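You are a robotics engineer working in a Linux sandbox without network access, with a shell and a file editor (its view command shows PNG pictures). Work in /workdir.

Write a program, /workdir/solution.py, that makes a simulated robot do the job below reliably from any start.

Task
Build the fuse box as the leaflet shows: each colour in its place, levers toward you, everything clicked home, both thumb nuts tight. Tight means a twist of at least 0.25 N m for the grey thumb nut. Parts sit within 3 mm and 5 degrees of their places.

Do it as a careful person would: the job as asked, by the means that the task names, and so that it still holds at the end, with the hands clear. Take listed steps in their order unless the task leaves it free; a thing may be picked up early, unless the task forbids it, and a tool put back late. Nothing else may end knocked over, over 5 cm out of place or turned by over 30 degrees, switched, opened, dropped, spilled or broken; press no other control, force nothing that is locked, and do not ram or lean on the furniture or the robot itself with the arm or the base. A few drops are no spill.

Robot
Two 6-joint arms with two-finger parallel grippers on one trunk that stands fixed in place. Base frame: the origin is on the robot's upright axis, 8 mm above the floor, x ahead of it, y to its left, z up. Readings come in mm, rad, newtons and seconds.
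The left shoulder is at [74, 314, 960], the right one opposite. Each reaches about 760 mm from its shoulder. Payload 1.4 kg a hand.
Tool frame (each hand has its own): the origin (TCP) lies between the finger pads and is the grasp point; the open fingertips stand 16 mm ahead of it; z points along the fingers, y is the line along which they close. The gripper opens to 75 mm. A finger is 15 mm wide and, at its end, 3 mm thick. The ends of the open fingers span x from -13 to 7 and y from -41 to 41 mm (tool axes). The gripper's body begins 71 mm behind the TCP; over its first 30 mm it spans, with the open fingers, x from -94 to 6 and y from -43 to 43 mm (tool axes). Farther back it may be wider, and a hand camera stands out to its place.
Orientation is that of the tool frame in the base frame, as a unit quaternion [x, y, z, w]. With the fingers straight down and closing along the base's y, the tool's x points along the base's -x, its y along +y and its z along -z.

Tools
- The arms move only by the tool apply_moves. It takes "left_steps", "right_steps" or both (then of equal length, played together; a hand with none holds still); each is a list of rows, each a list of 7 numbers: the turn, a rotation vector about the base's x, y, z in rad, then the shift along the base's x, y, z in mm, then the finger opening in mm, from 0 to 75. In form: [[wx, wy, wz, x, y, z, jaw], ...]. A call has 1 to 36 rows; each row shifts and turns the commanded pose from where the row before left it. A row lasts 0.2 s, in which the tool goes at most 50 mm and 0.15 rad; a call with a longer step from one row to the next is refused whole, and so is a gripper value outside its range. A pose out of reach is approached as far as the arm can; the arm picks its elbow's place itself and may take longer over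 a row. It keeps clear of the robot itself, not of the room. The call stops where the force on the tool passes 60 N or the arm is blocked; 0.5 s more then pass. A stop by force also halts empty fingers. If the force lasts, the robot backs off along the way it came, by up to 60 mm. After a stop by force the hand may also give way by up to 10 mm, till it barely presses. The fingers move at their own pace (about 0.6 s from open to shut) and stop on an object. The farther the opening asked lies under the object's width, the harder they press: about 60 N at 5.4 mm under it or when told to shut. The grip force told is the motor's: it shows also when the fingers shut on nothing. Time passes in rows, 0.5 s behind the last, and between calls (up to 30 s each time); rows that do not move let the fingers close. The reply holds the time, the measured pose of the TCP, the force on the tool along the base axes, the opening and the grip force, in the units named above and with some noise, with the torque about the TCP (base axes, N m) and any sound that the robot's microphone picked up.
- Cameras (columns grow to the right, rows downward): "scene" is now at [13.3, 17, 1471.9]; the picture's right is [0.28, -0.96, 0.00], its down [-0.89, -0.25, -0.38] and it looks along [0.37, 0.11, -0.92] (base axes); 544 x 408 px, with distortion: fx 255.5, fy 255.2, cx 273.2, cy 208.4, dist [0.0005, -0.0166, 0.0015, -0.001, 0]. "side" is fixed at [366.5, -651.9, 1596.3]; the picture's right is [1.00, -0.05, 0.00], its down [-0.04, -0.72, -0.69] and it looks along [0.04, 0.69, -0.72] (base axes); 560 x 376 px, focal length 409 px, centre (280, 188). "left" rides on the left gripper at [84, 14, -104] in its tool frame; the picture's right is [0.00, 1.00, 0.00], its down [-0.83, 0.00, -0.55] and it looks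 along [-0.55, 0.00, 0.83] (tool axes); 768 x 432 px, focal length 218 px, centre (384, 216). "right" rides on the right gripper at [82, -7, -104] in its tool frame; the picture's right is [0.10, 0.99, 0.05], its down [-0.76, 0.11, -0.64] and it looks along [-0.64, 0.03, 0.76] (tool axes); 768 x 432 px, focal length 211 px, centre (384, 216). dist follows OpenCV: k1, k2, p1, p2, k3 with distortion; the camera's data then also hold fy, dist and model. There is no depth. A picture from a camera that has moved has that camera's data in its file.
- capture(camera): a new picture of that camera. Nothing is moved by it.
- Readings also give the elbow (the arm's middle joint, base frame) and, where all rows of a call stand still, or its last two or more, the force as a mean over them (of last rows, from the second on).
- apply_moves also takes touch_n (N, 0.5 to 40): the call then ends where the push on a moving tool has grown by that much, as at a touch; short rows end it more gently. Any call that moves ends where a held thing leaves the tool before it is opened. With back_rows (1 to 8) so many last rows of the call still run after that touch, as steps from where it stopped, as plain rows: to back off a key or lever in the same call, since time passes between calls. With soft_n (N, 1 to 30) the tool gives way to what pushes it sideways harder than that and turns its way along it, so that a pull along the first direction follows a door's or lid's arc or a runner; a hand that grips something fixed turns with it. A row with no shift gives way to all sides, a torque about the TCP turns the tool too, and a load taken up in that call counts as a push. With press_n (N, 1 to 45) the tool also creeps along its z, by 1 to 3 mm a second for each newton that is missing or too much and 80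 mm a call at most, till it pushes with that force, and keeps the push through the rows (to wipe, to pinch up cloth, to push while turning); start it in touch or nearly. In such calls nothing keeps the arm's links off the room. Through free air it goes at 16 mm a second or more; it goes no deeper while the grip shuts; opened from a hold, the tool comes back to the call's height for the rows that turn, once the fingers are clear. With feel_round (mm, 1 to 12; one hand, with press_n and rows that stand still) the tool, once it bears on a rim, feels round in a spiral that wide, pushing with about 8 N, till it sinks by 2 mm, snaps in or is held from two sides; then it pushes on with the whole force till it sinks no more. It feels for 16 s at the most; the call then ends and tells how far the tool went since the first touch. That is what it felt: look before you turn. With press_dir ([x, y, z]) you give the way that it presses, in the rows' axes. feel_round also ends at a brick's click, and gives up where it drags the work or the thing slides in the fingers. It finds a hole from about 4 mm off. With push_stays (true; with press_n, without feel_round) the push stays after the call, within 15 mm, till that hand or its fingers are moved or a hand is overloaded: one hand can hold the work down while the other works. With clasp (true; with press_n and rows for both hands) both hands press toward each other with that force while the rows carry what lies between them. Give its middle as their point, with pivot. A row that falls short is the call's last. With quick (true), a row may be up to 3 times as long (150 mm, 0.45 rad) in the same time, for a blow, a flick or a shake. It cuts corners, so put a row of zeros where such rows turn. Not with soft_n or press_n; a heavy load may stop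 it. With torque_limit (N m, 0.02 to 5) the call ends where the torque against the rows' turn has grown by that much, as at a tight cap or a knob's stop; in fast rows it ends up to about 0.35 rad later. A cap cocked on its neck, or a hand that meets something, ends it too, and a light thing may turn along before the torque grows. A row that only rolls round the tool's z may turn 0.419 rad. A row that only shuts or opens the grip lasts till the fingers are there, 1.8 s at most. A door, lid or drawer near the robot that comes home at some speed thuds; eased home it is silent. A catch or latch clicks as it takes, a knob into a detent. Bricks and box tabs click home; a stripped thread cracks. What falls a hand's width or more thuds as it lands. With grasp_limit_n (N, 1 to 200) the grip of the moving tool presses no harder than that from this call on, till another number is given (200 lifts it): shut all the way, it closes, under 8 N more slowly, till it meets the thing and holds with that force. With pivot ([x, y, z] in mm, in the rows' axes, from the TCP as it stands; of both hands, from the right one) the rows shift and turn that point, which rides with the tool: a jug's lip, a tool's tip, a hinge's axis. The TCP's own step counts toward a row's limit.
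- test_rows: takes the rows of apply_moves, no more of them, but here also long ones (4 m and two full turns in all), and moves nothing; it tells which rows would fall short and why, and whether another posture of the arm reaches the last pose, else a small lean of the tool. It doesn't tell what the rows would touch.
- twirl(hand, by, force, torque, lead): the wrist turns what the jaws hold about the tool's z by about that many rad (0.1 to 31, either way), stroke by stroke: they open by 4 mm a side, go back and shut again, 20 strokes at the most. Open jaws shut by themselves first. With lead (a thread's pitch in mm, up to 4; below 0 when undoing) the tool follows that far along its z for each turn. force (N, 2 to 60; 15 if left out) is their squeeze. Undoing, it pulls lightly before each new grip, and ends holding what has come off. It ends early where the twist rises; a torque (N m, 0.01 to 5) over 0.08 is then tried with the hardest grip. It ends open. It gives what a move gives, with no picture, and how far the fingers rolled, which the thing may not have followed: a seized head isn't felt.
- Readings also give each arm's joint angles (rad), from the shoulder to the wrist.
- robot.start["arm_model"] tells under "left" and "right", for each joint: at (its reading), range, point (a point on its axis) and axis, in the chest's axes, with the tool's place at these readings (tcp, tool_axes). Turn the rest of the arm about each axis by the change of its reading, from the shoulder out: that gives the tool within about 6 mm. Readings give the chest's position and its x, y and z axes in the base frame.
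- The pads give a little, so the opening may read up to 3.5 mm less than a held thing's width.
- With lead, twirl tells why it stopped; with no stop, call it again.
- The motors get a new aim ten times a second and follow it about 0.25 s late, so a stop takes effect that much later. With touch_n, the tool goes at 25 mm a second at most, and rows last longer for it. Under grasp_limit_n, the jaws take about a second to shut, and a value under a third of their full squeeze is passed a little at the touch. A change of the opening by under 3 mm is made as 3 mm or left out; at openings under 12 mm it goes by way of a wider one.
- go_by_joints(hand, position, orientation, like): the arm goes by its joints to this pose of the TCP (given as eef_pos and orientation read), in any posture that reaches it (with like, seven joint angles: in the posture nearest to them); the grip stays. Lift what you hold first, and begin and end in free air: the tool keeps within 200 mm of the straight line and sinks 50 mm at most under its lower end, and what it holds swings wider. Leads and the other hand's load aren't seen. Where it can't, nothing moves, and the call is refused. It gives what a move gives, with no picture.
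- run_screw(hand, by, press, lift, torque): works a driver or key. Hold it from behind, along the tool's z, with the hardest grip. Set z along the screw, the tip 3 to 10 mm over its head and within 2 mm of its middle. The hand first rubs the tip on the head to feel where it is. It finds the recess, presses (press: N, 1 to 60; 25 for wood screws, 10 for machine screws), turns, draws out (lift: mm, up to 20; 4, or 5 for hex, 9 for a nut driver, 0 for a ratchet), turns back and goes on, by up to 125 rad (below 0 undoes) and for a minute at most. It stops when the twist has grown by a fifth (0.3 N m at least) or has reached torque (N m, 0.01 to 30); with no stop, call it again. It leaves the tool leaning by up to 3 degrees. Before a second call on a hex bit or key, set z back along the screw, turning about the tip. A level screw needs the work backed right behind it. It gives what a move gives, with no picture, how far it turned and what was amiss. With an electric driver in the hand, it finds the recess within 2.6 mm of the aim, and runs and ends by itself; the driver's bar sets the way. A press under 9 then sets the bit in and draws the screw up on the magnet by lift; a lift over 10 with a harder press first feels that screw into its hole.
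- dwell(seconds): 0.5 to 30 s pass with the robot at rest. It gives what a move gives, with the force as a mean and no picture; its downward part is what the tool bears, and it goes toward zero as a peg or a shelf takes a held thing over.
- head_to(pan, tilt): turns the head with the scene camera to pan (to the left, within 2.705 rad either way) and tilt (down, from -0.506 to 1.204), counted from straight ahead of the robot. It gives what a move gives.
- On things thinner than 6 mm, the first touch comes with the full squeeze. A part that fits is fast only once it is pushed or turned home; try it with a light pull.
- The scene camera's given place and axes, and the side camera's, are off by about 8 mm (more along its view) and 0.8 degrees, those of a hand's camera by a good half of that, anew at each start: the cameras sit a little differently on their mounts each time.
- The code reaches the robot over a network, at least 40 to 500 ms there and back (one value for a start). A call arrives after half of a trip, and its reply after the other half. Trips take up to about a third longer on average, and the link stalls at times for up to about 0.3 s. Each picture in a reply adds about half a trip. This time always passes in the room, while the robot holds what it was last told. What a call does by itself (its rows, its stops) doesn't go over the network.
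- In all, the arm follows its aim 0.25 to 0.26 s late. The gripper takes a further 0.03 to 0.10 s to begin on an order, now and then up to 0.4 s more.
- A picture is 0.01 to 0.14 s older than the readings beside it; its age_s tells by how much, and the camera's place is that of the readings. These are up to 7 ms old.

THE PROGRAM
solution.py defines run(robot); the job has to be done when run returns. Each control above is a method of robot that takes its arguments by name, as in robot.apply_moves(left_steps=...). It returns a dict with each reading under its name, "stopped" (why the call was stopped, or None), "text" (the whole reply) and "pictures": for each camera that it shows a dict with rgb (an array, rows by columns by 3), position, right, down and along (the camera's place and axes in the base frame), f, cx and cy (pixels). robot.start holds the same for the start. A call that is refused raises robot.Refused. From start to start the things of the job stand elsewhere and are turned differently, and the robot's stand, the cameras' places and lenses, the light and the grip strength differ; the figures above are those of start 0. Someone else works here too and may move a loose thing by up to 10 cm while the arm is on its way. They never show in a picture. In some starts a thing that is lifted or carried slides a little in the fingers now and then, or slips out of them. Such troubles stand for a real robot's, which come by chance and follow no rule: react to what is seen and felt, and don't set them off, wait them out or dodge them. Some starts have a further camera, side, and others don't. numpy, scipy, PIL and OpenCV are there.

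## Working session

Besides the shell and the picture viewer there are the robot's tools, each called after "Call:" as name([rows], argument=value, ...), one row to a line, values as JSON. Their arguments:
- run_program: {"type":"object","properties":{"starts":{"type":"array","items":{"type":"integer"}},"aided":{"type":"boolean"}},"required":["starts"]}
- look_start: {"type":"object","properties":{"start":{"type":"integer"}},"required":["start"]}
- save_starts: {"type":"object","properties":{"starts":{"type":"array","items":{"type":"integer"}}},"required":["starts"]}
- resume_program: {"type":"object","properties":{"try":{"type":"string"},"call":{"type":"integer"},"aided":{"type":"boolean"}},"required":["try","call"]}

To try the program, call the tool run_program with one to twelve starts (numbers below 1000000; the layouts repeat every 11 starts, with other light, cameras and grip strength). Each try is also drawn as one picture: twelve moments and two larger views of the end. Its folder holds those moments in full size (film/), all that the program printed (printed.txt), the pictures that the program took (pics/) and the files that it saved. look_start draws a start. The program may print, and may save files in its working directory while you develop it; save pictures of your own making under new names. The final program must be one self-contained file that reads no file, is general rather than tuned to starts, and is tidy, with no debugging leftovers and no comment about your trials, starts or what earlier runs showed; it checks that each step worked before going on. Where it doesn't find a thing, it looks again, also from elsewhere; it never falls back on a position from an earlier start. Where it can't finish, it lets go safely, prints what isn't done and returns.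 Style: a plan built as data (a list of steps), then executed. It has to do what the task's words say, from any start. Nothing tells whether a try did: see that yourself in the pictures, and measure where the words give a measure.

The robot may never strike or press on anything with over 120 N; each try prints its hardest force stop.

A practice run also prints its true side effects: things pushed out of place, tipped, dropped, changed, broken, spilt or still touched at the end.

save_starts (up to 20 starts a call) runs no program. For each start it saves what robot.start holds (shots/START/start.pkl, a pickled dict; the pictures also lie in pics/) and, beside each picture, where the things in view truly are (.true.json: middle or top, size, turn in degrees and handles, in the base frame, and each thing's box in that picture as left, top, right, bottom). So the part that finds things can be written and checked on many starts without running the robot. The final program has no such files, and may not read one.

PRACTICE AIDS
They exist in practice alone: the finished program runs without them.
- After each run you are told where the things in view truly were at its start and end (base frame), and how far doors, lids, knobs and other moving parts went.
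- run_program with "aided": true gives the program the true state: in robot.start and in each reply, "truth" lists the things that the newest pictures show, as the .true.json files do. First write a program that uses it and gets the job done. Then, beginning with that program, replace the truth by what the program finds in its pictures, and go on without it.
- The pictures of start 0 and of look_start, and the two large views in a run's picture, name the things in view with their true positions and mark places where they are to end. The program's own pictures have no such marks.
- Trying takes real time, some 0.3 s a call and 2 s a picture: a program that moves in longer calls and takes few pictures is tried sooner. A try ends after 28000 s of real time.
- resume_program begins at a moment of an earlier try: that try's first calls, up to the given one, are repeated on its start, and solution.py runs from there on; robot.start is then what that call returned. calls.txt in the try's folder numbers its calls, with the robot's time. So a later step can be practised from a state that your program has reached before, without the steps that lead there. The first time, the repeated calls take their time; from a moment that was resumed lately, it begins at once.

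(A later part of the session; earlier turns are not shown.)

```bash
cd /workdir; cat src/j_work.py
```

```text
# --------------------------------------------------------------------------------------------
# Handling parts
# --------------------------------------------------------------------------------------------

IN_HAND = np.array([0.8, 0.15, 0.8, 0.7 * DEG, 1.0 * DEG, 0.7 * DEG])    # how a part may shift when it is gripped
LIGHT_PUSH, FIRM_PUSH, HARD_PUSH = 7.0, 18.0, 48.0      # N
SNUG, TIGHT = 0.18, 0.45        # N m
HOLD_POINTS = [(x, -68, 42.9) for x in (-100, -50, 0, 50, 100)]     # on the cover
PATIENCE = 8        # setbacks in one step
DITHER = [(0, 0, 0.7), (0, 0, 2.5), (1, 0, -1), (-1, 0, 1), (0, 1, 4), (0, -1, 0), (1.7, 1, -2.5), (-1.7, -1, 2.5),
          (1.7, -1, 0), (-1.7, 1, 0)]       # mm to the right, mm away, and degrees of lean to the right


class Fitter(Crew):
    def __init__(self, robot):
        super().__init__(robot)
        self.fitted = {}

    def seat(self, step):
        """The place for a step's part, counted from the base or from the fitted part that bears it."""
        place = np.array(step.place) * self.world.scale
        for part, done in self.fitted.items():
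            if done.kind == step.on:
                return part.pose @ shift(place - np.array(done.place) * self.world.scale)
        return self.world.base.pose @ shift(place)

    def nearest_hand(self, point):
        free = [hand for hand in self.hands if not self.world.held_by(hand)]
        return min(free, key=lambda hand: np.linalg.norm(point - ROOT[hand.side]))

    def seek(self, parts):
        """Looks for lost parts: where they were last, then all over the table, and at last on other things."""
        world, views = self.world, []
        rounds = [[(self.nearest_hand(p), np.r_[p[:2], world.ground(p)[0]], distance, UP) for distance in (240, 280, 280, 320)]
                  for p in (part.last_place for part in parts) if p is not None]
        rounds += [[(hand, *spot) for spot in self.tour(hand)] for hand in self.hands]
        for spots in rounds:
            for hand, target, distance, toward in spots:
                self.park(self.other(hand))
                views.append(self.look_at(hand, target, distance, 95, toward=toward, unlike=views))
            self.spot(Search(views, world), parts)
            if any(part.rel is not None for part in parts):
                return
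        self.spot(Rummage(views, world), parts)

    def take(self, hand, part, grasp):
        """Shuts the fingers on a part and makes it the hand's.  The pads centre it and square it up."""
        world, grasps = self.world, grasps_of(part.kind, self.world.scale)
        G, width = grasps.poses[grasp], grasps.widths[grasp]
        self.open(hand, 0, grasp_limit_n=200)
        if not width - 4 < hand.width < width + 2.5:
            missed = f'the fingers shut to {hand.width:.1f} mm, not {width:.1f} mm'
            self.open(hand, max(width, hand.width) + 9)
            if not isinstance(part.parent, Hand):
                world.lose(part)
            raise Setback(missed)
        off = gap(shift(PAD_MIDDLE), inv(hand.pose) @ part.pose @ G @ shift(PAD_MIDDLE)) * [1, 0, 1, 0, 1, 0]
        pads = hand.pose @ shift(PAD_MIDDLE)
        world.put(part, pads @ twist(off) @ shift(-PAD_MIDDLE) @ inv(G), hand, IN_HAND, pads)
        part.grasp, part.hold, part.grip_width = grasp, G, hand.width

    def pick(self, part, leg):
        world, hand, grasps = self.world, leg.hand, grasps_of(part.kind, self.world.scale)
        self.park(self.other(hand))
        world.put(part, leg.pose, part.parent, spread(1.5, 60 / part.shape.radius, 0.4))
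        relief, opening = world.relief(), grasps.askew(part.pose, leg.skew)[1][leg.grasp]

        def tool():
            return off_ground(world, *grasps.askew(part.pose, leg.skew))[leg.grasp]

        hand.jaw = opening
        hand.open_to(opening)
        height = self.clear_above(hand, raised(tool(), 16), relief)[2, 3] - tool()[2, 3]
        self.travel(hand, raised(tool(), height), relief)
        views = [self.examine(hand, part)]
        for side in (1, -1):
            if part.doubts.max() > -0.3:
                self.go_before(hand, part.centre, 170, toward=side * part.pose[:3, 2] * [1, 1, 0] + 0.7 * UP, unlike=views)
                views.append(self.examine(hand, part))
        if len(views) > 1:
            hand.jaw = opening
            self.travel(hand, raised(tool(), height), relief)
            self.look(hand)
        self.settle(hand, raised(tool(), height - 6), 1.0)
        self.look(hand)
        self.settle(hand, raised(tool(), height - 6), 1.0)
        self.step(hand, (6 - height) * UP, 8)
        self.look(hand)
        if self.settle(hand, tool(), 0.8, tries=3) > 2.5:
            raise Setback(f'the fingers do not get round the {part.kind}')
        if part.centre[2] < world.ground(part.centre)[0] + 4:       # a thin part is taken right at the ground
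            self.step(hand, -2.5 * UP, 2)
        self.take(hand, part, leg.grasp)
        self.step(hand, 3 * UP, 3)
        self.line(hand, self.clear_above(hand, self.aimed_pose(hand), world.relief()), 12)
        self.check_grip(hand)
        self.examine(hand, part)

    def drag(self, part, leg):
        """Sets the shut fingertips lightly on a part and slides it along."""
        world, hand, relief = self.world, leg.hand, self.world.relief()
        self.park(self.other(hand))
        self.open(hand, 0)
        world.put(part, leg.pose, world.board, spread(2, 80 / part.shape.radius, 0.15))
        tip = lowest_tip(leg.tool)

        def tool(height):
            moved = apply(part.pose @ inv(leg.pose) @ leg.tool - leg.tool, tip)
            return shift(moved * [1, 1, 0] + height * UP) @ leg.tool

        self.travel(hand, self.clear_above(hand, tool(16), relief), relief)
        self.examine(hand, part)
        self.line(hand, tool(4), 8)
        self.look(hand)
        self.settle(hand, tool(2), 1.0, [tip], 4)
        loads = [braced(hand.side, hand.aim, share * LIGHT_PUSH * UP, tip) for share in np.linspace(0, 1, 5)]
        way = self.straight(hand, raised(self.aimed_pose(hand), -2), shift(leg.way) @ tool(0), 7)
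        loads += [braced(hand.side, aim, LIGHT_PUSH * (UP - 0.3 * unit(leg.way)), tip) for aim in way]
        self.play(hand, loads, rest=2, slack=30)
        self.play(hand, between(hand.aim, way[-1], 4, 1), slack=30)
        world.put(part, shift(leg.way) @ part.pose, world.board, spread(4, 5, 0.1))
        self.line(hand, self.clear_above(hand, raised(self.aimed_pose(hand), 16), world.relief()), 6)
        self.examine(hand, part)

    def check_grip(self, hand):
        part = self.world.held_by(hand)
        if part and hand.width < min(0.8 + part.grip_width / 4, part.grip_width - 0.8):
            self.world.lose(part)
            raise Setback(f'the {part.kind} has slipped out')

    def check_hold(self, hand, part, *things):
        """Sees how the part sits in the fingers."""
        world, pads = self.world, hand.pose @ shift(PAD_MIDDLE)
        self.check_grip(hand)
        world.loosen(part, IN_HAND * 0.5, pads)
        view = self.look(hand, part, *things)
        if part.shown >= 25 and not part.seen:
            T, support = self.search_for(part, view).swung(part, pads)
            if support > 0.25:
                world.put(part, T, hand, 2 * IN_HAND, pads)
        if note_slide(part):
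            raise Setback(f'the {part.kind} has slid in the fingers')

    def let_go(self, hand, part, parent, T):
        """Opens the fingers and lifts them.  The part is expected to come to rest at T."""
        self.open(hand, max(hand.width + 9, 15))
        distance, angle = apart(part.pose, T)
        self.line(hand, raised(self.aimed_pose(hand), 10), 10)
        self.world.put(part, T, parent, spread(1 + distance / 3, 50 / part.shape.radius + angle / 2))
        self.line(hand, self.clear_above(hand, raised(self.aimed_pose(hand), 5), self.world.relief()), 10)
        self.look(hand, self.world.base, part)

    def lay(self, part, leg):
        world, hand, relief = self.world, part.parent, self.world.relief()
        self.park(self.other(hand))
        self.travel(hand, self.clear_above(hand, leg.pose @ inv(part.rel), relief), relief)
        self.check_hold(hand, part)
        self.settle(hand, raised(leg.pose @ inv(part.rel), 4), 1.5, apply(part.rel, part.shape.corners))
        self.lower(hand, (leg.pose @ inv(part.rel))[2, 3] - 0.7)
        self.ease(hand)
        self.let_go(hand, part, world.board, part.pose)
        for _ in range(4):
            self.open(hand, 0)
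            if hand.width < 1.5:
                return
            self.wipe(hand, relief)

    def wipe(self, hand, relief):
        """Levers off what clings to a finger, by setting the fingers on the ground at another slant."""
        tips = self.aimed_pose(hand) @ shift(0, 0, TIP)
        poses = np.array([tips @ turn('y', pitch) @ shift(0, 0, -TIP) for pitch in (-30, 30)])
        self.open(hand, hand.width + 20)
        self.line(hand, poses[np.argmin(reach_cost(hand, raised(poses, -25)) + relief.cost(poses, hand.width) + poses[:, 2, 2])])
        self.lower(hand, hand.pose[2, 3] - 45)
        self.step(hand, 35 * UP, 8)

    def hand_over(self, part, leg):
        world, giver, taker, grasps = self.world, part.parent, leg.hand, grasps_of(part.kind, self.world.scale)
        G, relief = grasps.poses[leg.grasp], world.relief()
        self.park(taker)
        self.travel(giver, leg.pose @ inv(part.rel), relief)
        self.check_hold(giver, part)
        taker.jaw = grasps.openings[leg.grasp] + 4
        self.travel(taker, part.pose @ G @ shift(0, 0, -60), relief)
        self.examine(taker, part)
        for back, tolerance in ((35, 3), (18, 1.2), (0, 0.8)):
            self.settle(taker, part.pose @ G @ shift(0, 0, -back), tolerance)
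            self.look(taker)
        self.look(giver)
        self.settle(taker, part.pose @ G, 0.8)
        self.take(taker, part, leg.grasp)
        self.open(giver, giver.width + 12)
        self.line(giver, self.aimed_pose(giver) @ shift(0, 0, -50), 12)
        self.look(giver)
        self.park(giver)

    def fit(self, part, leg, step):
        """Puts a held part into its place, lets go of it, and pushes it home if it is not there yet."""
        world, hand, snaps = self.world, part.parent, self.snaps

        def home():
            return self.snaps > snaps if step.snaps else self.in_place(part, step)

        if not self.insert(part, leg, step):
            self.lay(part, Route(world, part).put_down())
            raise Setback(f'the {part.kind} does not go into its place')
        self.ease(hand)
        self.let_go(hand, part, world.base, self.seat(step) @ shift(0, 0, step.thread) @ leg.pose)
        if step.push and not home():
            self.push_home(part, step)
        if not home():
            raise Setback(f'the {part.kind} is not home')

    def insert(self, part, leg, step):
        """Lowers a held part into its place, a little to another side each time, till it goes in."""
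        world, hand, relief, snaps = self.world, part.parent, self.world.relief(), self.snaps
        aside, middle, pushes = 4 * step.abuts, shift(part.shape.middle), 3 if step.abuts else 1

        def tool(height, x=0.0, y=0.0, lean=0.0):
            return self.seat(step) @ shift(x, y, height) @ middle @ turn('y', lean) @ inv(middle) @ leg.pose @ inv(part.rel)

        def align(T, tolerance, tries=8):
            return self.settle(hand, T, tolerance, apply(part.rel, part.shape.corners), tries)

        def look():
            for eye in eyes:
                self.look(eye)

        def offsets():
            corners = apply(part.rel, part.shape.corners)
            return apply(hand.pose, corners) - apply(tool(0), corners)

        def height():
            return np.percentile(offsets()[:, 2], 70)

        def sinks():
            self.lower(hand, tool(step.release)[2, 3])
            if height() > step.release + step.proud:
                self.rub(hand, part)
                self.lower(hand, tool(step.release)[2, 3])
            world.loosen(part, IN_HAND, hand.pose @ shift(PAD_MIDDLE))
            look()
            return self.snaps > snaps or height() < step.release + 4.5 and np.linalg.norm(offsets().mean(0)[:2]) < 3

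        self.park(self.other(hand))
        self.travel(hand, self.clear_above(hand, tool(step.entry, aside), relief), relief)
        self.jog(0.5)
        self.check_hold(hand, part, world.base)
        for level in np.arange(step.entry + 2, height() + 12, 16)[::-1]:
            align(tool(min(level, max(height(), step.entry + 2)), aside), 1.8, 3)
        for x, y, lean in DITHER:
            eyes = self.watch(hand, part) + [hand]
            for tolerance in (1.0, 0.6):
                look()
                miss = align(tool(step.entry, x + aside / 10, y, lean * step.abuts), tolerance)
            if miss < 3.5 and sinks():
                self.park(self.other(hand))
                force, pushes = min(HARD_PUSH, 4 / abs(leverage(hand.side, hand.arm.q, PAD_MIDDLE)[3:, 2]).max()), pushes - 1
                if not step.snaps or self.snaps > snaps or self.press(hand, force, PAD_MIDDLE, step):
                    return True
                if force < 0.9 * HARD_PUSH or not pushes:
                    return True
            self.step(hand, (tool(max(step.entry + 1, height() + 3))[2, 3] - self.aimed_pose(hand)[2, 3]) * UP, 6)
            self.jog(1.0)
            self.check_hold(hand, part, world.base)
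        return False

    def jog(self, size):
        """Allows for the box having been pushed a little, and the cover on it within its play."""
        world = self.world
        world.loosen(world.board, spread(0.2 * size, 0.04 * size, 0))
        world.loosen(world.base, spread(size, 0.4 * size, 0.1))
        for part, step in self.fitted.items():
            if part.kind == 'cover':
                world.fade(part, inv(world.base.pose) @ self.seat(step), 1 - 0.25 * size, spread(1, 0.5, 0.4))

    def in_place(self, part, step):
        """Whether a part is seen to sit in its place, or on the thread over it."""
        middle = shift(part.shape.middle)
        offs = [gap(self.seat(step) @ middle, part.pose @ twin @ middle) for twin in KINDS[part.kind].twins]
        off = min(offs, key=lambda off: np.linalg.norm(off[3:]))
        if step.thread:
            off[2], off[5] = max(off[2] - step.thread - 2, 0), 0
        return part.seen and np.linalg.norm(off[:3]) < 2.5 and np.linalg.norm(off[3:]) < (4.5 + step.thread) * DEG

    def watch(self, hand, part):
        """Brings the other hand's camera to see a held part from the side.  Lists that hand if it gets there."""
        watcher, top = self.other(hand), apply(part.pose, part.shape.high * UP)
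        side = unit(np.cross(UP, hand.camera.pose[:3, 3] - hand.pose[:3, 3]))
        try:
            self.go_before(watcher, top, 190, toward=side * np.sign(side @ (ROOT[watcher.side] - top)) + UP)
        except Setback:
            return []
        return [watcher]

    def lower(self, hand, level):
        """Goes down in short steps till the tool is at a level, or touches something."""
        for _ in range(12):
            if hand.force[2] < TOUCH and hand.pose[2, 3] > level + 0.7:
                self.step(hand, max(level - hand.pose[2, 3], -4) * UP, 2, rest=2)

    def rub(self, hand, part):
        """Circles and twists a part that bears lightly on a rim, so that it finds its way in."""
        start, centre = self.aimed_pose(hand), shift(part.centre)
        sizes, angles = np.sin(np.linspace(0, np.pi, 24)), np.arange(24) * 50 * DEG
        moves = [shift(2.8 * size * np.cos(a), 2.8 * size * np.sin(a), 0) @ turn('z', 1.2 * size * np.sin(0.6 * a))
                 for size, a in zip(sizes, angles)]
        self.play(hand, [self.aim_for(hand, centre @ move @ inv(centre) @ start) for move in moves], rest=2)
        self.jog(0.5)

    def touch(self, hands, thing, points, avoided=None):
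        """Sets a hand's shut fingertips on one of some points of a thing, clear of the other hand's `avoided` poses."""
        world, relief, ways = self.world, self.world.relief(), []
        for hand, point in itertools.product(hands, points):
            poses = facing(hand.side, apply(thing.pose, point)) @ LEANS @ shift(0, 0, -TIP)
            cost = reach_cost(hand, poses) + relief.cost(raised(poses, 5), 0) + 8 * (1 + poses[:, 2, 2]) + abs(poses[:, 2, 1])
            if avoided is not None:
                room = least_gap(arm_balls(hand.side, poses), arm_balls(self.other(hand).side, avoided)).min(1)
                cost += np.where(room > 35, 100 / np.maximum(room, 35), np.inf)
            ways.append((cost.min(), hand, inv(thing.pose) @ poses[np.argmin(cost)]))
        cost, hand, G = min(ways, key=lambda way: way[0])
        if not np.isfinite(cost):
            return None
        self.park(self.other(hand))
        self.open(hand, 0)
        high = self.clear_above(hand, thing.pose @ G, relief)
        height = high[2, 3] - (thing.pose @ G)[2, 3]
        self.travel(hand, high, relief)
        self.look(hand, world.base)
        self.settle(hand, raised(thing.pose @ G, height - 5), 1.0, [[0, 0, TIP]])
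        self.step(hand, (5 - height) * UP, 4)
        self.lower(hand, hand.pose[2, 3] - 8)
        return hand

    def push_home(self, part, step):
        """Pushes a part down with shut fingertips."""
        world = self.world
        proud = part.centre[2] - apply(self.seat(step), part.shape.middle)[2]
        point = apply(inv(part.pose) @ raised(self.seat(step), proud), np.array(step.push) * world.scale)
        hand = self.touch(self.hands, part, [point])
        if hand:
            self.press(hand, HARD_PUSH if step.snaps else FIRM_PUSH, [0, 0, TIP], step)
            self.step(hand, 25 * UP)
            world.put(part, raised(part.pose, -proud), world.base, spread(2, 2))
            self.look(hand, world.base)

    @contextmanager
    def pressing(self, hand, force, point, slant=0.0):
        """Pushes down ever harder, till something snaps home or the force is reached, and later eases off.

        With a `slant`, that share of the push goes toward the left of the box."""
        snaps, start, load = self.snaps, hand.aim, np.zeros(3)
        up, out = UP + slant * self.world.base.pose[:3, 0], unit((apply(hand.pose, WRIST) - ROOT[hand.side]) * [1, 1, 0])
        spot = flexed(hand.side, hand.arm.q, hand.force * UP, point)
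        try:
            for _ in range(16):
                strayed = (flexed(hand.side, hand.arm.q, hand.force * UP, point) - spot) * [1, 1, 0]
                if self.snaps > snaps or hand.force[2] > force - 1.5 or np.linalg.norm(strayed) > 8.5:
                    break
                aside = hand.force - hand.force[2] * up
                aside -= 0.75 * out * (out @ aside)     # friction shows most along the arm
                load += min(4.5, force - hand.force[2]) * up + 0.6 * (strayed if np.linalg.norm(strayed) > 3.5 else -aside)
                self.play(hand, between(hand.aim, braced(hand.side, start, load, point), 5, 2.5), rest=2)
            yield
        finally:
            self.play(hand, between(hand.aim, start, 8, 4), rest=2)

    def press(self, hand, force, point, step):
        snaps = self.snaps
        with self.pressing(hand, force, point, 0.06 * step.abuts):
            return self.snaps > snaps

    def ease(self, hand):
        for _ in range(5):
            if hand.force[2] > 3:
                self.step(hand, 0.55 * hand.force[2] * UP, 6, rest=2)

    def longest_stroke(self, step, relief, opening):
        """The hand and grasp that turn a nut the farthest in one stroke, and the stroke's headings."""
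        found, headings = [], np.arange(540, 0, -7.5)
        for hand, lean in itertools.product(self.hands, range(-20, 56, 5)):
            G = shift(0, 0, 13) @ turn('y', 180 - lean) @ shift(-PAD_MIDDLE)
            poses = self.seat(step) @ np.array([turn('z', heading) for heading in headings]) @ G
            cost = np.maximum(reach_cost(hand, poses), reach_cost(hand, raised(poses, 15))) + relief.cost(poses, opening)
            for count in range(4, 25):
                worst = np.lib.stride_tricks.sliding_window_view(cost, count).max(1)
                first = np.argmin(worst)
                found.append((worst[first] + 60 / count + abs(lean) / 50, hand, G, headings[first:first + count]))
        cost, *stroke = min(found, key=lambda stroke: stroke[0])
        if not np.isfinite(cost):
            raise Setback('no hand can turn the nut')
        return stroke

    def tighten(self, part, step):
        """Screws a nut down while the other hand holds the box."""
        world, opening = self.world, 2 * part.shape.high[0] + 9
        hand, G, headings = self.longest_stroke(step, world.relief([part]), opening)
        cover = next(thing for thing in self.fitted if thing.kind == 'cover')

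        def tool(heading):
            return self.seat(step) @ turn('z', heading) @ G

        stroke = np.array([raised(tool(heading), height) for heading in headings for height in (0, 50)])
        helper = self.touch([self.other(hand)], cover, np.array(HOLD_POINTS) * world.scale, stroke)
        if not helper:
            self.park(self.other(hand))
        with self.pressing(helper, FIRM_PUSH, [0, 0, TIP]) if helper else nullcontext():
            hand.jaw = opening
            self.travel(hand, self.clear_above(hand, raised(tool(headings[0]), 20), world.relief()), world.relief())
            self.jog(0.5)
            self.look(hand, world.base, part)
            if not self.in_place(part, step):
                world.put(part, part.pose, world.board, spread(1, 3))
                raise Setback('the nut is not on its stud')
            self.settle(hand, raised(tool(headings[0]), 18), 1.5, [PAD_MIDDLE], 3)
            self.line(hand, tool(headings[0]), 8)
            try:
                tight = any(self.turn_nut(hand, part, tool, headings, turned > 8 * 360)
                            for turned in np.arange(0, 11 * 360, np.ptp(headings)))
            finally:
                self.open(hand, opening)
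            self.line(hand, self.clear_above(hand, raised(self.aimed_pose(hand), 20), world.relief()), 10)
            self.park(hand)
        if not tight:
            if (part.pose - self.seat(step))[2, 3] > step.thread - 1:
                world.put(part, part.pose, world.board, spread(1, 3))     # it has not caught, and can be lifted off
            raise Setback('the nut does not get tight')

    def turn_nut(self, hand, part, tool, headings, overdue):
        """One stroke with a grip that slips before the thread is hurt, and a hard one if the nut is snug."""
        opening = hand.jaw

        def swivel(headings):
            self.play(hand, [self.aim_for(hand, tool(heading)) for heading in headings], rest=2)
            return hand.torque[2]

        def grip(force):
            self.world.loosen(part, spread(0.2, 0.3, 3), part.pose)
            self.jog(0.3)
            self.look(hand)
            self.settle(hand, tool(headings[0]), 1.5, [PAD_MIDDLE], 2)
            self.open(hand, 0, grasp_limit_n=force)
            if hand.width < 1.6 * part.shape.high[0]:
                raise Setback('the fingers miss the nut')

        def go_back(last):
            self.open(hand, opening)
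            self.play(hand, [self.aim_for(hand, tool(heading)) for heading in headings[headings >= last][::-1]])

        grip(18)
        snug = swivel(headings) > SNUG or overdue
        print('nut', hand.torque, hand.force.round(), hand.width, snug, _fmt(inv(tool(0)) @ part.pose), _fmt(self.world.base.rel))
        go_back(headings[-1])
        if not snug:
            return False
        grip(200)
        twists = [0.0] * 3
        for heading in np.arange(headings[0], headings[-1], -3.0)[1:]:
            twists.append(swivel([heading]))
            if np.mean(twists[-4:]) >= TIGHT:
                print('final', twists)
                swivel([heading + 3])
                return True
            if len(twists) > 10 and max(twists[-3:]) < SNUG - 0.04:
                break
        print('final', twists)
        go_back(heading)
        return False

    def bring(self, step):
        """Takes a part of the step's kind from where it lies to its place.  Tells whether that has worked."""
        actions = {'drag': self.drag, 'pick': self.pick, 'lay': self.lay, 'pass': self.hand_over,
                   'fit': lambda part, leg: self.fit(part, leg, step)}
        shunned, part, leg, placed, setbacks = [], None, None, False, 0
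        for _ in range(80):
            try:
                if placed:
                    if step.thread:
                        self.tighten(part, step)
                    self.fitted[part] = step
                    return True
                if leg and leg.then and not note_slide(part):
                    leg = leg.then
                else:
                    part, leg = self.choose(step, shunned)
                if leg.action == 'pick' and part.kind == step.kind:
                    shunned.append((leg.hand, leg.grasp))
                actions[leg.action](part, leg)
                placed = leg.action == 'fit'
            except Setback as trouble:
                print(f'{step.kind}: {trouble}')
                leg, placed, setbacks = None, placed and part.parent is self.world.base, setbacks + 1
                if setbacks > PATIENCE:
                    break
        return False

    def choose(self, step, shunned):
        """The part that is easiest to bring, or one that is in its way, and its next leg."""
        world, goal = self.world, raised(self.seat(step), step.release)
        for hand in self.hands:
            self.check_grip(hand)
            if part := world.held_by(hand):
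                leg = part.kind == step.kind and Route(world, part, goal, shunned).next_leg()
                return part, leg or Route(world, part).put_down()
        wanted = [part for part in world.parts if part.kind == step.kind and part not in self.fitted]
        if all(part.rel is None for part in wanted):
            self.seek(wanted)
        loose = [part for part in world.parts if part.rel is not None and part not in self.fitted]
        wanted = [part for part in wanted if part in loose]
        shut_in = [Route(world, other, without=wanted) for other in loose if other.kind == step.hinders]
        for part, route in itertools.product(wanted, shut_in):
            if route.hindered_by((part.shape, goal)) and (leg := Route(world, route.part).next_leg()):
                return route.part, leg
        ways = [first_move(world, part, loose, goal, shunned) for part in wanted]
        _, part, leg = min(ways, key=lambda way: way[0], default=[None] * 3)
        if not leg:
            for part in wanted:
                world.lose(part)
            raise Setback('no way to bring it is found' if wanted else 'it is not in sight')
        return part, leg

    def withdraw(self):
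        """Lays down what the hands hold, and takes them away from the work."""
        for hand in sorted(self.hands, key=lambda hand: not self.world.held_by(hand)):
            for _ in range(3):
                with suppress(Setback):
                    self.check_grip(hand)
                    if part := self.world.held_by(hand):
                        self.lay(part, Route(self.world, part).put_down())
            with suppress(Setback):
                self.open(hand, max(hand.width + 9, 15))
                self.park(hand)
```

```bash
cd /workdir; cat src/f_find.py src/c2_kinds.py src/k_job.py
```

```text
# --------------------------------------------------------------------------------------------
# Finding things by their colours
# --------------------------------------------------------------------------------------------

BINS = (24, 56, 56)     # brightness and two hues
GROUND = ('wood', 'table', 'mat')


def colour_codes(rgb):
    light, *hues = np.moveaxis(np.log(rgb + 25) @ HUE_AXES, -1, 0)
    stretch = 27 / np.sqrt(np.hypot(*hues) + 0.12)
    places = [(light - 5.8) * 6] + [hue * stretch + 28 for hue in hues]
    return np.ravel_multi_index([place.astype(np.int32) for place in places], BINS, mode='clip')


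def colour_odds(name, rgb):
    """Log odds of each colour code for a paint on faces that look sideways, and on faces that look up."""
    chance, tables, ground = np.random.default_rng(0), [], name in GROUND
    doubt, shadow = (0.1, 0.65) if ground else (0.25, 0.3)
    for level, wander, bounce, gloss in ((0.56, 0.33, 0.085 if name == 'white' else 0.14, 0.02), (1, 0.17, 0.02, 0.08)):
        a, b, c, d, e = chance.normal(size=(5, 20000, 1))
        colour = np.mean(rgb) + (rgb - np.mean(rgb)) * np.exp(doubt * a)
        colour += chance.normal(size=colour.shape) * 0.2 * doubt * np.ptp(rgb)
        warmth = (bounce * abs(c) + 0.02 * np.roll(c, 1) - 0.01) * [0.8, 0, -1]
        colour *= level * np.exp(wander * b - shadow * np.maximum(e - 0.3, 0) + warmth)
        colour += (230 - colour) * gloss * np.maximum(d, 0) ** 2 * (not ground)
        if name == 'fir':       # it shows in thin lines only, which blend with what is around
            colour += (colour[:, 1:2] * [1.25, 1, 0.45] - colour) * np.clip(0.15 + 0.25 * np.roll(d, 2), 0, 0.6)
            colour *= np.exp(0.3 * d) * 0.8 / np.sqrt(level)
            colour += (PAINTS['wood'] - colour) * np.clip(0.2 * np.roll(d, 1), 0, 0.4)
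        codes = colour_codes(np.clip(colour + chance.normal(size=colour.shape) * 2, 0, 255))
        density = gaussian_filter(np.bincount(codes, minlength=np.prod(BINS)).reshape(BINS).astype(float), 0.7)
        tables.append(np.log(60 * density / density.max() + 1).ravel())
    return np.array(tables, np.float32)


@cache
def palette_odds(palette):
    return np.array([colour_odds(name, rgb) for name, rgb in zip(PAINTS, palette)])


def learn_colours(views, items):
    """From known items: gains that make a camera's white white, and the paints as it then shows them."""
    seen = {name: [] for name in ('white',) + GROUND}
    for view in views:
        drawing = Drawing(view, items + view.own, fine=1)
        paint = (drawing.paint * (drawing.rise > 0.9))[drawing.face]
        for name, found in seen.items():
            found.append(view.rgb[cv2.erode((paint == PAINT[name]).astype(np.uint8), np.ones((3, 3))) > 0][::7])
    palette = np.array(list(PAINTS.values()), np.float32)
    white = np.vstack(seen.pop('white'))
    cast = np.median(unit(white[white.max(1) <= max(250, np.percentile(white.max(1), 10))]), axis=0)
    gain = palette[PAINT['white']] / cast / np.percentile(np.linalg.norm(white, axis=1), 60)
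    for name, found in seen.items():
        found = np.vstack(found) * gain
        hues = (np.log(found + 25) @ HUE_AXES)[:, 1:]
        commonest = np.median(hues, axis=0)
        for _ in range(6):
            near = np.linalg.norm(hues - commonest, axis=1)
            near = near <= np.percentile(near, 35)
            commonest = hues[near].mean(0)
        palette[PAINT[name]] = np.percentile(found[near], 60, axis=0)
    return gain.astype(np.float32), palette


class Search:
    """Looks in several views for what the known items leave unexplained."""

    def __init__(self, views, world, without=()):
        self.views, self.world, self.chance = views, world, world.chance
        self.level = world.board.pose[2, 3]
        self.codes = [colour_codes(view.rgb).astype(np.int32) for view in views]
        self.odds = [palette_odds(tuple(map(tuple, view.palette))) for view in views]
        self.explain(world.items(without))

    def ground(self, points):
        return self.world.ground(points)

    def explain(self, items):
        self.items, self.known, self.nearness = items, [], []
        for view, code, odds in zip(self.views, self.codes, self.odds):
            drawing = Drawing(view, items + view.own, fine=1)
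            paint = drawing.paint[drawing.face]
            known = odds[paint, (drawing.rise > 0.7).astype(int)[drawing.face], code]
            known = np.where(paint > 0, known, odds[1:].max((0, 1))[code] - 0.5)
            self.known.append(np.maximum(known, 0.7))
            self.nearness.append(drawing.nearness)

    def score(self, shape, poses, count=240):
        """From -1 to 1: how much better the pictures are explained with the shape at each pose."""
        points, normals, paints = (a[:count] for a in shape.dots)
        points, normals = np.c_[points, np.ones(len(points))].T.astype(np.float32), normals.T.astype(np.float32)
        looks = (2 * paints + (poses[:, 2, :3] @ normals > 0.7)) * np.prod(BINS)
        total, weight = np.outer([-0.03, 0.1], np.full(len(poses), len(paints)))
        for view, code, odds, known, nearness in zip(self.views, self.codes, self.odds, self.known, self.nearness):
            M = (inv(view.pose) @ poses)[:, :3].astype(np.float32)
            middle = view.pixels(M[:, :, 3])
            some = np.flatnonzero((M[:, 2, 3] > 40) & (abs(middle - view.centre) < view.size * 0.6).all(1))
            local, facing = M[some] @ points, M[some, :, :3] @ normals
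            near = 1 / np.maximum(local[:, 2], 10)
            u, v = ((local[:, k] * near * view.f + view.centre[k]).astype(np.int32) for k in (0, 1))
            inside = (u >= 0) & (u < view.size[0]) & (v >= 0) & (v < view.size[1])
            at = (v * view.size[0] + u) * inside
            share = np.maximum(-(local * facing).sum(1), 0) / (local ** 2).sum(1) * view.f
            share *= inside & (nearness.take(at) * (local[:, 2] - 6) < 1)
            gain = np.clip((odds.take(looks[some] + code.take(at)) - known.take(at)) / 2.5, -1, 1)
            total[some] += (share * gain).sum(1)
            weight[some] += share.sum(1)
        return total / weight

    def evidence(self, shape, T):
        """How many pixels the shape covers at this pose, and how many more of them it explains better than worse."""
        gains = [np.zeros(20)]
        for view, code, odds, known in zip(self.views, self.codes, self.odds, self.known):
            if view.shows(apply(T, shape.middle)):
                (u0, v0), (u1, v1) = window = view.window([(shape, T)], 1)
                drawing = Drawing(view, [(shape, T)] + self.items + view.own, window, fine=1)
                paint = drawing.paint[drawing.face]
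                gain = odds[paint, (drawing.rise > 0.7).astype(int)[drawing.face], code[v0:v1, u0:u1]] - known[v0:v1, u0:u1]
                gain = np.where(np.isin(paint, FICKLE), np.maximum(2.5 - known[v0:v1, u0:u1], 0), gain)
                gains.append(np.clip(gain / 2.5, -1, 1)[drawing.mask(0)])
        return sum(map(len, gains)), sum(map(np.sum, gains))

    def in_the_open(self, shape, poses):
        centres = poses[:, :3] @ [*shape.middle, 1]
        return np.all([(abs(apply(inv(T), centres + up * UP) - other.middle) > other.high - other.middle - 2).any(1)
                       for other, T in self.items if other.radius < 200 for up in (0, 20)], axis=0)

    def merit(self, shape, rests, poses, count=240):
        """The score, less something for poses that lean, float or sink."""
        corners = poses[:, :3, :3] @ shape.corners[::3].T + poses[:, :3, 3:]
        level = self.ground(corners.transpose(0, 2, 1).reshape(-1, 3))[0].reshape(corners[:, 2].shape)
        height = (corners[:, 2] - level).min(1)
        lean = 1 - (poses[:, 2, :3] @ np.array(rests)[:, 2, :3].T).max(1)
        return self.score(shape, poses, count) - np.minimum(5 * lean, 0.1) - np.minimum((height - 1) ** 2 / 250, 0.6)

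    def guesses(self, shape, rests, paint, count):
        """Resting poses that put a point of this paint on an unexplained pixel of its colour."""
        poses = [np.zeros((0, 4, 4))]
        points, normals, paints = shape.dots
        pairs = np.argwhere((np.array(rests)[:, 2, :3] @ normals.T > (0.5 if paint == 'white' else -0.5)) & (paints == PAINT[paint]))
        for view, code, odds, known in zip(self.views, self.codes, self.odds, self.known):
            own = odds[PAINT[paint], 1] if paint == 'white' else odds[PAINT[paint]].max(0)
            likely = (own > odds[1:].max((0, 1)) - 2)[code] & (own[code] > known + 1.5)
            pixels = np.argwhere(likely)[:, ::-1] + 0.5
            spots = view.on_level(pixels, self.level + 20)
            pixels = pixels[self.ground(spots)[1] & (np.linalg.norm(spots - view.pose[:3, 3], axis=1) < 900)]
            if len(pixels) < 3 or not len(pairs):
                continue
            n = min(count // len(self.views), 50 * len(pixels))
            pixels = pixels[self.chance.integers(len(pixels), size=n)]
            rest, point = pairs[self.chance.integers(len(pairs), size=n)].T
            T = np.array(rests)[rest]
            T[:, :3, :3] = Rotation.from_rotvec(self.chance.uniform(0, 2 * np.pi, (n, 1)) * UP).as_matrix() @ T[:, :3, :3]
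            arm = np.einsum('nij,nj->ni', T[:, :3, :3], points[point])
            rise = arm[:, 2:] - (T[:, 2, :3] @ shape.corners.T).min(1, keepdims=True)
            level = self.ground(view.on_level(pixels, self.level + rise))[0]
            T[:, :3, 3] = view.on_level(pixels, level[:, None] + rise) - arm
            poses.append(T[self.ground(T[:, :3, 3])[1]])
        return np.concatenate(poses)

    def improve(self, shape, rests, T):
        """Climbs from a pose to the best one nearby."""
        middle = shift(shape.middle)
        for size in (1.0, 0.8, 0.6, 0.45, 0.3, 0.2):
            steps = self.chance.normal(size=(160, 6)) * self.freedom(shape) * size
            steps[0] = 0
            poses = np.tile(T @ middle, (len(steps), 1, 1))
            poses[:, :3, :3] = Rotation.from_rotvec(steps[:, 3:]).as_matrix() @ poses[:, :3, :3]
            poses[:, :3, 3] += steps[:, :3]
            best = np.argsort(-self.merit(shape, rests, poses @ inv(middle), 140))[:5]
            T = nudge(T @ middle, steps[best].mean(0)) @ inv(middle)
        return T

    @staticmethod
    def freedom(shape):
        """How far a roughly known pose may be off."""
        return np.r_[5, 5, 2, np.array([2, 2, 7]) / max(shape.radius, 20)]

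    def settle(self, shape, T, reaches=(5, 3, 2)):
        """Fits a pose to the edges in the nearest views.  Gives it with the share of edges that were found."""
        centre = apply(T, shape.middle)
        views = sorted((v for v in self.views if v.shows(centre)), key=lambda v: np.linalg.norm(v.pose[:3, 3] - centre))
        for reach in reaches:
            sets = [Edges(Drawing(view, [(shape, T)] + self.items + view.own, view.window([(shape, T)], 8)), 0, reach)
                    for view in views[:7]]
            A = screws(inv(T) @ shift(centre)) * self.freedom(shape) * max(0.7, reach / 6)
            x, _, support = adjust([[edges for edges in sets if len(edges.points)]], [T], np.zeros(6), A @ A.T)
            T = T @ twist(x)
        return T, support[0]

    def best(self, shape, rests, poses, count=8):
        """The best pose near any of these, with its merit by colours and by edges."""
        poses = poses[self.in_the_open(shape, poses)]
        for dots, kept in ((16, 5000), (60, 500), (240, 500)):
            poses = poses[np.argsort(-self.score(shape, poses, dots))[:kept]]
        found, tried = [], np.zeros(len(poses))
        while len(poses) and len(found) < 2 * count:
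            found.append(self.improve(shape, rests, poses[0]))
            away = np.linalg.norm((poses - poses[0])[:, :3] @ [*shape.middle, 1], axis=1)
            alike = (poses[:, :3, :3] * poses[0, :3, :3]).sum((1, 2)) > 2.5
            tried += away < 50
            keep = ((away > 0.4 * shape.radius) | ~alike) & (tried < 5 + count * (away.max() < 50))
            poses, tried = poses[keep], tried[keep]
        found = np.reshape(found, (-1, 4, 4))
        scores = self.merit(shape, rests, found) - 2 * ~self.in_the_open(shape, found)
        best = [self.settle(shape, found[i]) for i in np.argsort(-scores)[:count] if scores[i] > -0.05]
        best = [(self.merit(shape, rests, T[None])[0] + 2 * support, T) for T, support in best
                if support > 0.1 and self.in_the_open(shape, T[None])[0]]
        return max(best, key=lambda pair: pair[0], default=(0, None))

    def find(self, part, rests, paints, enough):
        """Where a part lies, if it is in sight.  Where it seems to be, all ways of lying are tried."""
        shape = part.shape
        merit, T = self.best(shape, rests, np.concatenate([self.guesses(shape, rests, paint, 30000) for paint in paints]))
        if 0.2 < merit < 1:
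            x, y, _ = centre = apply(T, shape.middle)
            poses = np.array([turn('z', a) @ rest @ shift(-shape.middle) for rest in rests for a in range(0, 360, 5)])
            poses[:, 2, 3] += self.ground(centre)[0] - (poses[:, 2, :3] @ shape.corners.T + poses[:, 2, 3:]).min(1)
            poses = np.concatenate([shift(x + a, y + b, 0) @ poses for a in range(-8, 9, 4) for b in range(-8, 9, 4)])
            merit, T = max((merit, T), self.best(shape, rests, poses), key=lambda pair: pair[0])
        return T if merit > enough else None

    def rivals(self, part):
        """The poses that look like a part's own, and for each how much better (log) it agrees with the pictures."""
        shape, kind, T = part.shape, KINDS[part.kind], part.pose
        poses = [T] + [T @ A for A in kind.look_alikes]
        if isinstance(part.parent, Hand):
            misfits = [abs(np.ptp(apply(inv(part.parent.pose) @ U, shape.corners)[:, 1]) - part.parent.width) for U in poses]
            possible = np.array(misfits) < misfits[0] + 1.5
        else:
            ups = np.array([(rest @ twin)[2, :3] for rest in kind.rests for twin in kind.twins])
            possible = [U is T or (ups @ U[2, :3]).max() > 0.8 for U in poses]
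            floor = self.world.ground(apply(T, shape.corners))[0].min()
            lows = np.array([apply(U, shape.corners)[:, 2].min() for U in poses])
            sight = min((view.pose[:3, 3] - part.centre for view in self.views), key=np.linalg.norm)
            poses = [shift(sight / sight[2] * rise) @ U for U, rise in zip(poses, lows.clip(floor, max(lows[0], floor)) - lows)]
        area, evidence, support = np.zeros((3, len(poses)))
        for k in np.flatnonzero(possible):
            poses[k], support[k] = self.settle(shape, poses[k])
            area[k], evidence[k] = self.evidence(shape, poses[k])
        evidence += max(0.3 * area.max() - evidence[possible].max(), 0)
        worth = np.log(np.maximum(evidence, 1) * (support + 0.3))
        return poses[1:], np.where(possible, np.clip(worth - worth[0], -1, 3), -1)[1:]

    def swung(self, part, pads):
        """The best pose for a part that may have swung round between the pads, and the share of its edges found."""
        slides = np.array([shift(x, 0, z) for x in range(-15, 16, 5) for z in range(-15, 16, 5)])
        poses = np.vstack([pads @ turn('y', angle) @ slides @ inv(pads) @ part.pose for angle in range(-120, 121, 4)])
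        poses = poses[np.argsort(-self.score(part.shape, poses))[:24:3]]
        return max((self.settle(part.shape, T, (10, 6, 3, 2)) for T in poses), key=lambda pair: pair[1])

    def has_moved(self, part):
        """Whether a part is plainly seen near by, but not where it was taken to be."""
        shape, kind = part.shape, KINDS[part.kind]
        T, support = self.settle(shape, part.pose)
        T = self.find(part, kind.rests, kind.paints, max(self.score(shape, T[None])[0] + 2 * support + 0.3, 0.6))
        return T is not None and 10 < cdist(apply(T, shape.corners), apply(part.pose, shape.corners)).min(1).max() < 150


class Rummage(Search):
    """A search for parts that have fallen into the box or onto other things, where they may lie at a slant."""

    @cached_property
    def relief(self):
        return self.world.relief()

    def ground(self, points):
        heights = self.relief.over(np.eye(4)[None], points.reshape(-1, 3), BARE).reshape(points.shape[:-1])
        level, in_bounds = self.world.ground(points)
        return np.maximum(points[..., 2] - heights, level), in_bounds

    def in_the_open(self, shape, poses):
        centres = poses[:, :3] @ [*shape.middle, 1]
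        return centres[:, 2] > self.ground(centres)[0]

    @staticmethod
    def freedom(shape):
        return np.r_[5, 5, 4, np.full(3, 7 / max(shape.radius, 20))]

    def find(self, part, rests, paints, enough):
        slants = [turn(axis, angle) for axis in 'xy' for angle in (-36, -18, 0, 18, 36)]
        return super().find(part, [slant @ rest for rest in KINDS[part.kind].rests for slant in slants], paints, enough + 0.1)


def from_above(view, image, z, x, y):
    """The image laid onto the level z, in steps of 3 mm."""
    X, Y = np.meshgrid(np.arange(*x, 3.0), np.arange(*y, 3.0), indexing='ij')
    return np.log(sample(image, view.project(np.dstack([X, Y, np.full(X.shape, z)]))) + 25)


def find_base(view, shapes, guess, distance, turns):
    """The base's rough pose near a guess, by comparing top views.  Gives the likeness and the pose."""
    x, y, z = guess[:3, 3].round() + 8 * UP
    seen = from_above(view, view.rgb, z, (x - 120 - distance, x + 120 + distance),
                      (y - 150 - distance, y + 150 + distance))
    found = []
    for angle in turns:
        T = guess @ turn('z', angle)
        drawn = Drawing(view, [(shape, T) for shape in shapes], fine=1).rgb
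        model = from_above(view, drawn, z, (x - 120, x + 120), (y - 150, y + 150))
        _, likeness, _, (j, i) = cv2.minMaxLoc(cv2.matchTemplate(seen, model, cv2.TM_CCOEFF_NORMED))
        found.append((likeness, shift(3 * i - distance, 3 * j - distance, 0) @ T))
    return max(found, key=lambda pair: pair[0])


@dataclass
class Patch:
    """A box on a part whose two sides along `axis` can be pinched."""
    axis: str
    x: object
    y: object
    z: object
    cost: float = 0.0
    skews: str = ''         # an axis about which the fingers may be askew at first, as the part will follow
    fussy: float = 0.0      # the cost of coming at it diagonally


@dataclass
class Kind:
    solids: list
    count: int = 1
    paints: tuple = ()      # the colours that it is sought by
    rests: tuple = ()       # the ways in which it can lie, upright first
    twins: tuple = ()       # the turns that leave it as it was
    patches: tuple = ()
    heft: float = 0.01      # cost for each mm that it is held off its middle
    lays: tuple = ()        # the ways in which it is safely laid down, if not all of them
    drag: float = 3.0       # the cost of sliding it, which is high if it tips easily
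    slants: int = 24        # from how many directions a patch may be approached
    core: float = None      # the height of the middle of its bulk, if thin parts stand out from that

    @cached_property
    def look_alikes(self):
        """The turns about its middle that change it, but leave it in about the same space."""
        shape, found = Shape(self.solids), [np.eye(4)]
        size, middle = shape.high - shape.low, shift(shape.middle if self.core is None else self.core * UP)
        for R in Rotation.create_group('O').as_matrix():
            known = any(np.allclose((T @ twin)[:3, :3], R, atol=1e-6) for T in found for twin in self.twins)
            if not known and abs(abs(R @ size) - size).max() < 14:
                found.append(middle @ pose(R) @ inv(middle))
        return found[1:]

    def unlikeliness(self, T):
        """Log odds against a pose: things seldom lie on their heads."""
        return 0.5 * (max((T @ twin)[2, 2] for twin in self.twins) < -0.7)


UPRIGHT = (np.eye(4),)
HALF_TURN = UPRIGHT + (turn('z', 180),)
ROLLED = UPRIGHT + (turn('x', 90), turn('x', 180))


def device_kind(solids, count, paint, half, slants=24):
    patches = [Patch('y', half, 21.6, (42.6, 64)), Patch('x', half, 21.6, (40, 64), 0.5),
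               Patch('x', half, 43.5, (5, 42.6), 1)]
    patches += [Patch('z', half, (k * 21.6, k * 43.5), (0, 42.6), 1) for k in (-1, 1)]
    return Kind(solids, count, (paint,), UPRIGHT + (turn('y', 90), turn('y', -90)), UPRIGHT, patches, 0.02, (), 12, slants)


def busbar_kind(colour):
    teeth = np.arange(-4, 5) * PITCH
    patches = [Patch('y', 78.1, 2.8, (0, 11), 0, 'x')]
    patches += [Patch('z', (x - 6, x + 6), 2.8, (-7.7, 11), 1, 'y', 8) for x in teeth[[0, 1, 7, 8]]]
    return Kind(busbar_model(colour), 1, (colour,), ROLLED, HALF_TURN, patches, lays=(turn('x', 90), turn('x', -90)), core=5.5)


KINDS = {
    'board': Kind(board_model()),
    'base': Kind(base_model()),
    'cover': Kind(cover_model(), 1, ('white',), UPRIGHT, UPRIGHT,
                  [Patch('x', (k * 108.8, k * 119.4), (-37.4, 13.3), (42.9, 57)) for k in (-1, 1)], 0.03),
    'strip': Kind(strip_model(), 1, ('red', 'yellow'), ROLLED[:2] + (turn('x', -90),), UPRIGHT,
                  [Patch('y', 95.7, 7.7, (0, 9.8)), Patch('y', 95.7, 7.7, (3, 9.8)), Patch('z', 95.7, 7.7, (0, 9.8))]),
    **{colour: device_kind(breaker_model(colour, top), ROW.count(colour), colour, 8.35)
       for colour, top in dict(blue=69.6, red=70.6, yellow=68.6, green=67.6, orange=66.7).items()},
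    'blue busbar': busbar_kind('blue'),
    'brown busbar': busbar_kind('brown'),
    'earth bar': Kind(earth_model(), 1, ('fir',), ROLLED, HALF_TURN,
                      [Patch('y', 53, 5.5, (0, 10.7)), Patch('z', 48.4, 5.5, (0, 15))]),
    'grommet': Kind(grommet_model(), 2, ('black',), ROLLED[:2],
                    HALF_TURN + tuple(shift(0, 0, 16.2) @ turn(axis, 180) for axis in 'xy'),
                    [Patch(axis, 17.2, 5.6, (0, 16.2), cost) for axis, cost in dict(y=0, x=1.5, z=1).items()], drag=12),
    'switch': device_kind(switch_model(), 1, 'white', 17, 48),
    'nut': Kind(nut_model(), 2, ('slate',), ROLLED + (turn('x', 50),), tuple(turn('z', a) for a in range(0, 360, 15)),
                [Patch('y', 5, 13, (6.3, 17))], 0.1, ROLLED[:2], 20, 90, 11.6),
}


# --------------------------------------------------------------------------------------------
# The job
# --------------------------------------------------------------------------------------------

@dataclass(frozen=True)
class Step:
    kind: str
    place: tuple            # in the box
    entry: float            # the height over its place at which the part is lined up
    abuts: bool = False     # whether it has to slide down along a neighbour on its left
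    release: float = 0.0    # the height at which it is let go, if the fingers cannot follow it down
    push: tuple = None      # the point on it where fingertips can push it home
    snaps: bool = False     # whether it clicks when it is home
    proud: float = 1.6      # how high it may stand before that push without being caught on a rim
    on: str = None          # the fitted part that bears it, if that has some play
    hinders: str = None     # parts that it might shut in, and that are moved out of its lee first
    thread: float = 0.0     # the height from which it is screwed down


def device_step(kind, slot, entry=8):
    return Step(kind, (slot * PITCH, 0, 6.2), entry, abuts=True, push=(0, 3, 64), snaps=True, proud=4.5)


PLAN = [
    Step('grommet', (-43.5, 80.25, 5), 20, release=8, push=(0, 0, 16.2)),
    Step('grommet', (43.5, 80.25, 5), 20, release=8, push=(0, 0, 16.2)),
    Step('earth bar', (0, EARTH_Y, 15.8), 12, push=(0, 0, 15), snaps=True, proud=3.5),
    device_step('switch', -4.5),
    *[device_step(colour, slot) for slot, colour in enumerate(ROW[:-1], -3)],
    device_step(ROW[-1], 5, entry=22),
    Step('brown busbar', (0, -39.1, 48.8), 9, push=(0, 0, 11)),
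    Step('blue busbar', (0, 39.1, 48.8), 9, push=(0, 0, 11)),
    Step('cover', (0, 0, 22.3), 19, push=(0, -30, 42.9), hinders='nut'),
    Step('strip', (0, STRIP_Y, 65.2), 5, push=(0, 0, 9.8), snaps=True, proud=4.5, on='cover'),
    Step('nut', (-STUD_X, STUD_Y, 65.2), 16, release=7, thread=7),
    Step('nut', (STUD_X, STUD_Y, 65.2), 16, release=7, thread=7),
]


def run(robot):
    fitter, steps = Fitter(robot), list(PLAN)
    try:
        fitter.survey()
        while steps and fitter.bring(steps[0]):
            steps.pop(0)
        fitter.withdraw()
    except Setback as trouble:
        print(trouble)
    print('Not fitted: ' + ', '.join(step.kind for step in steps) if steps else 'The fuse box is built.')
```

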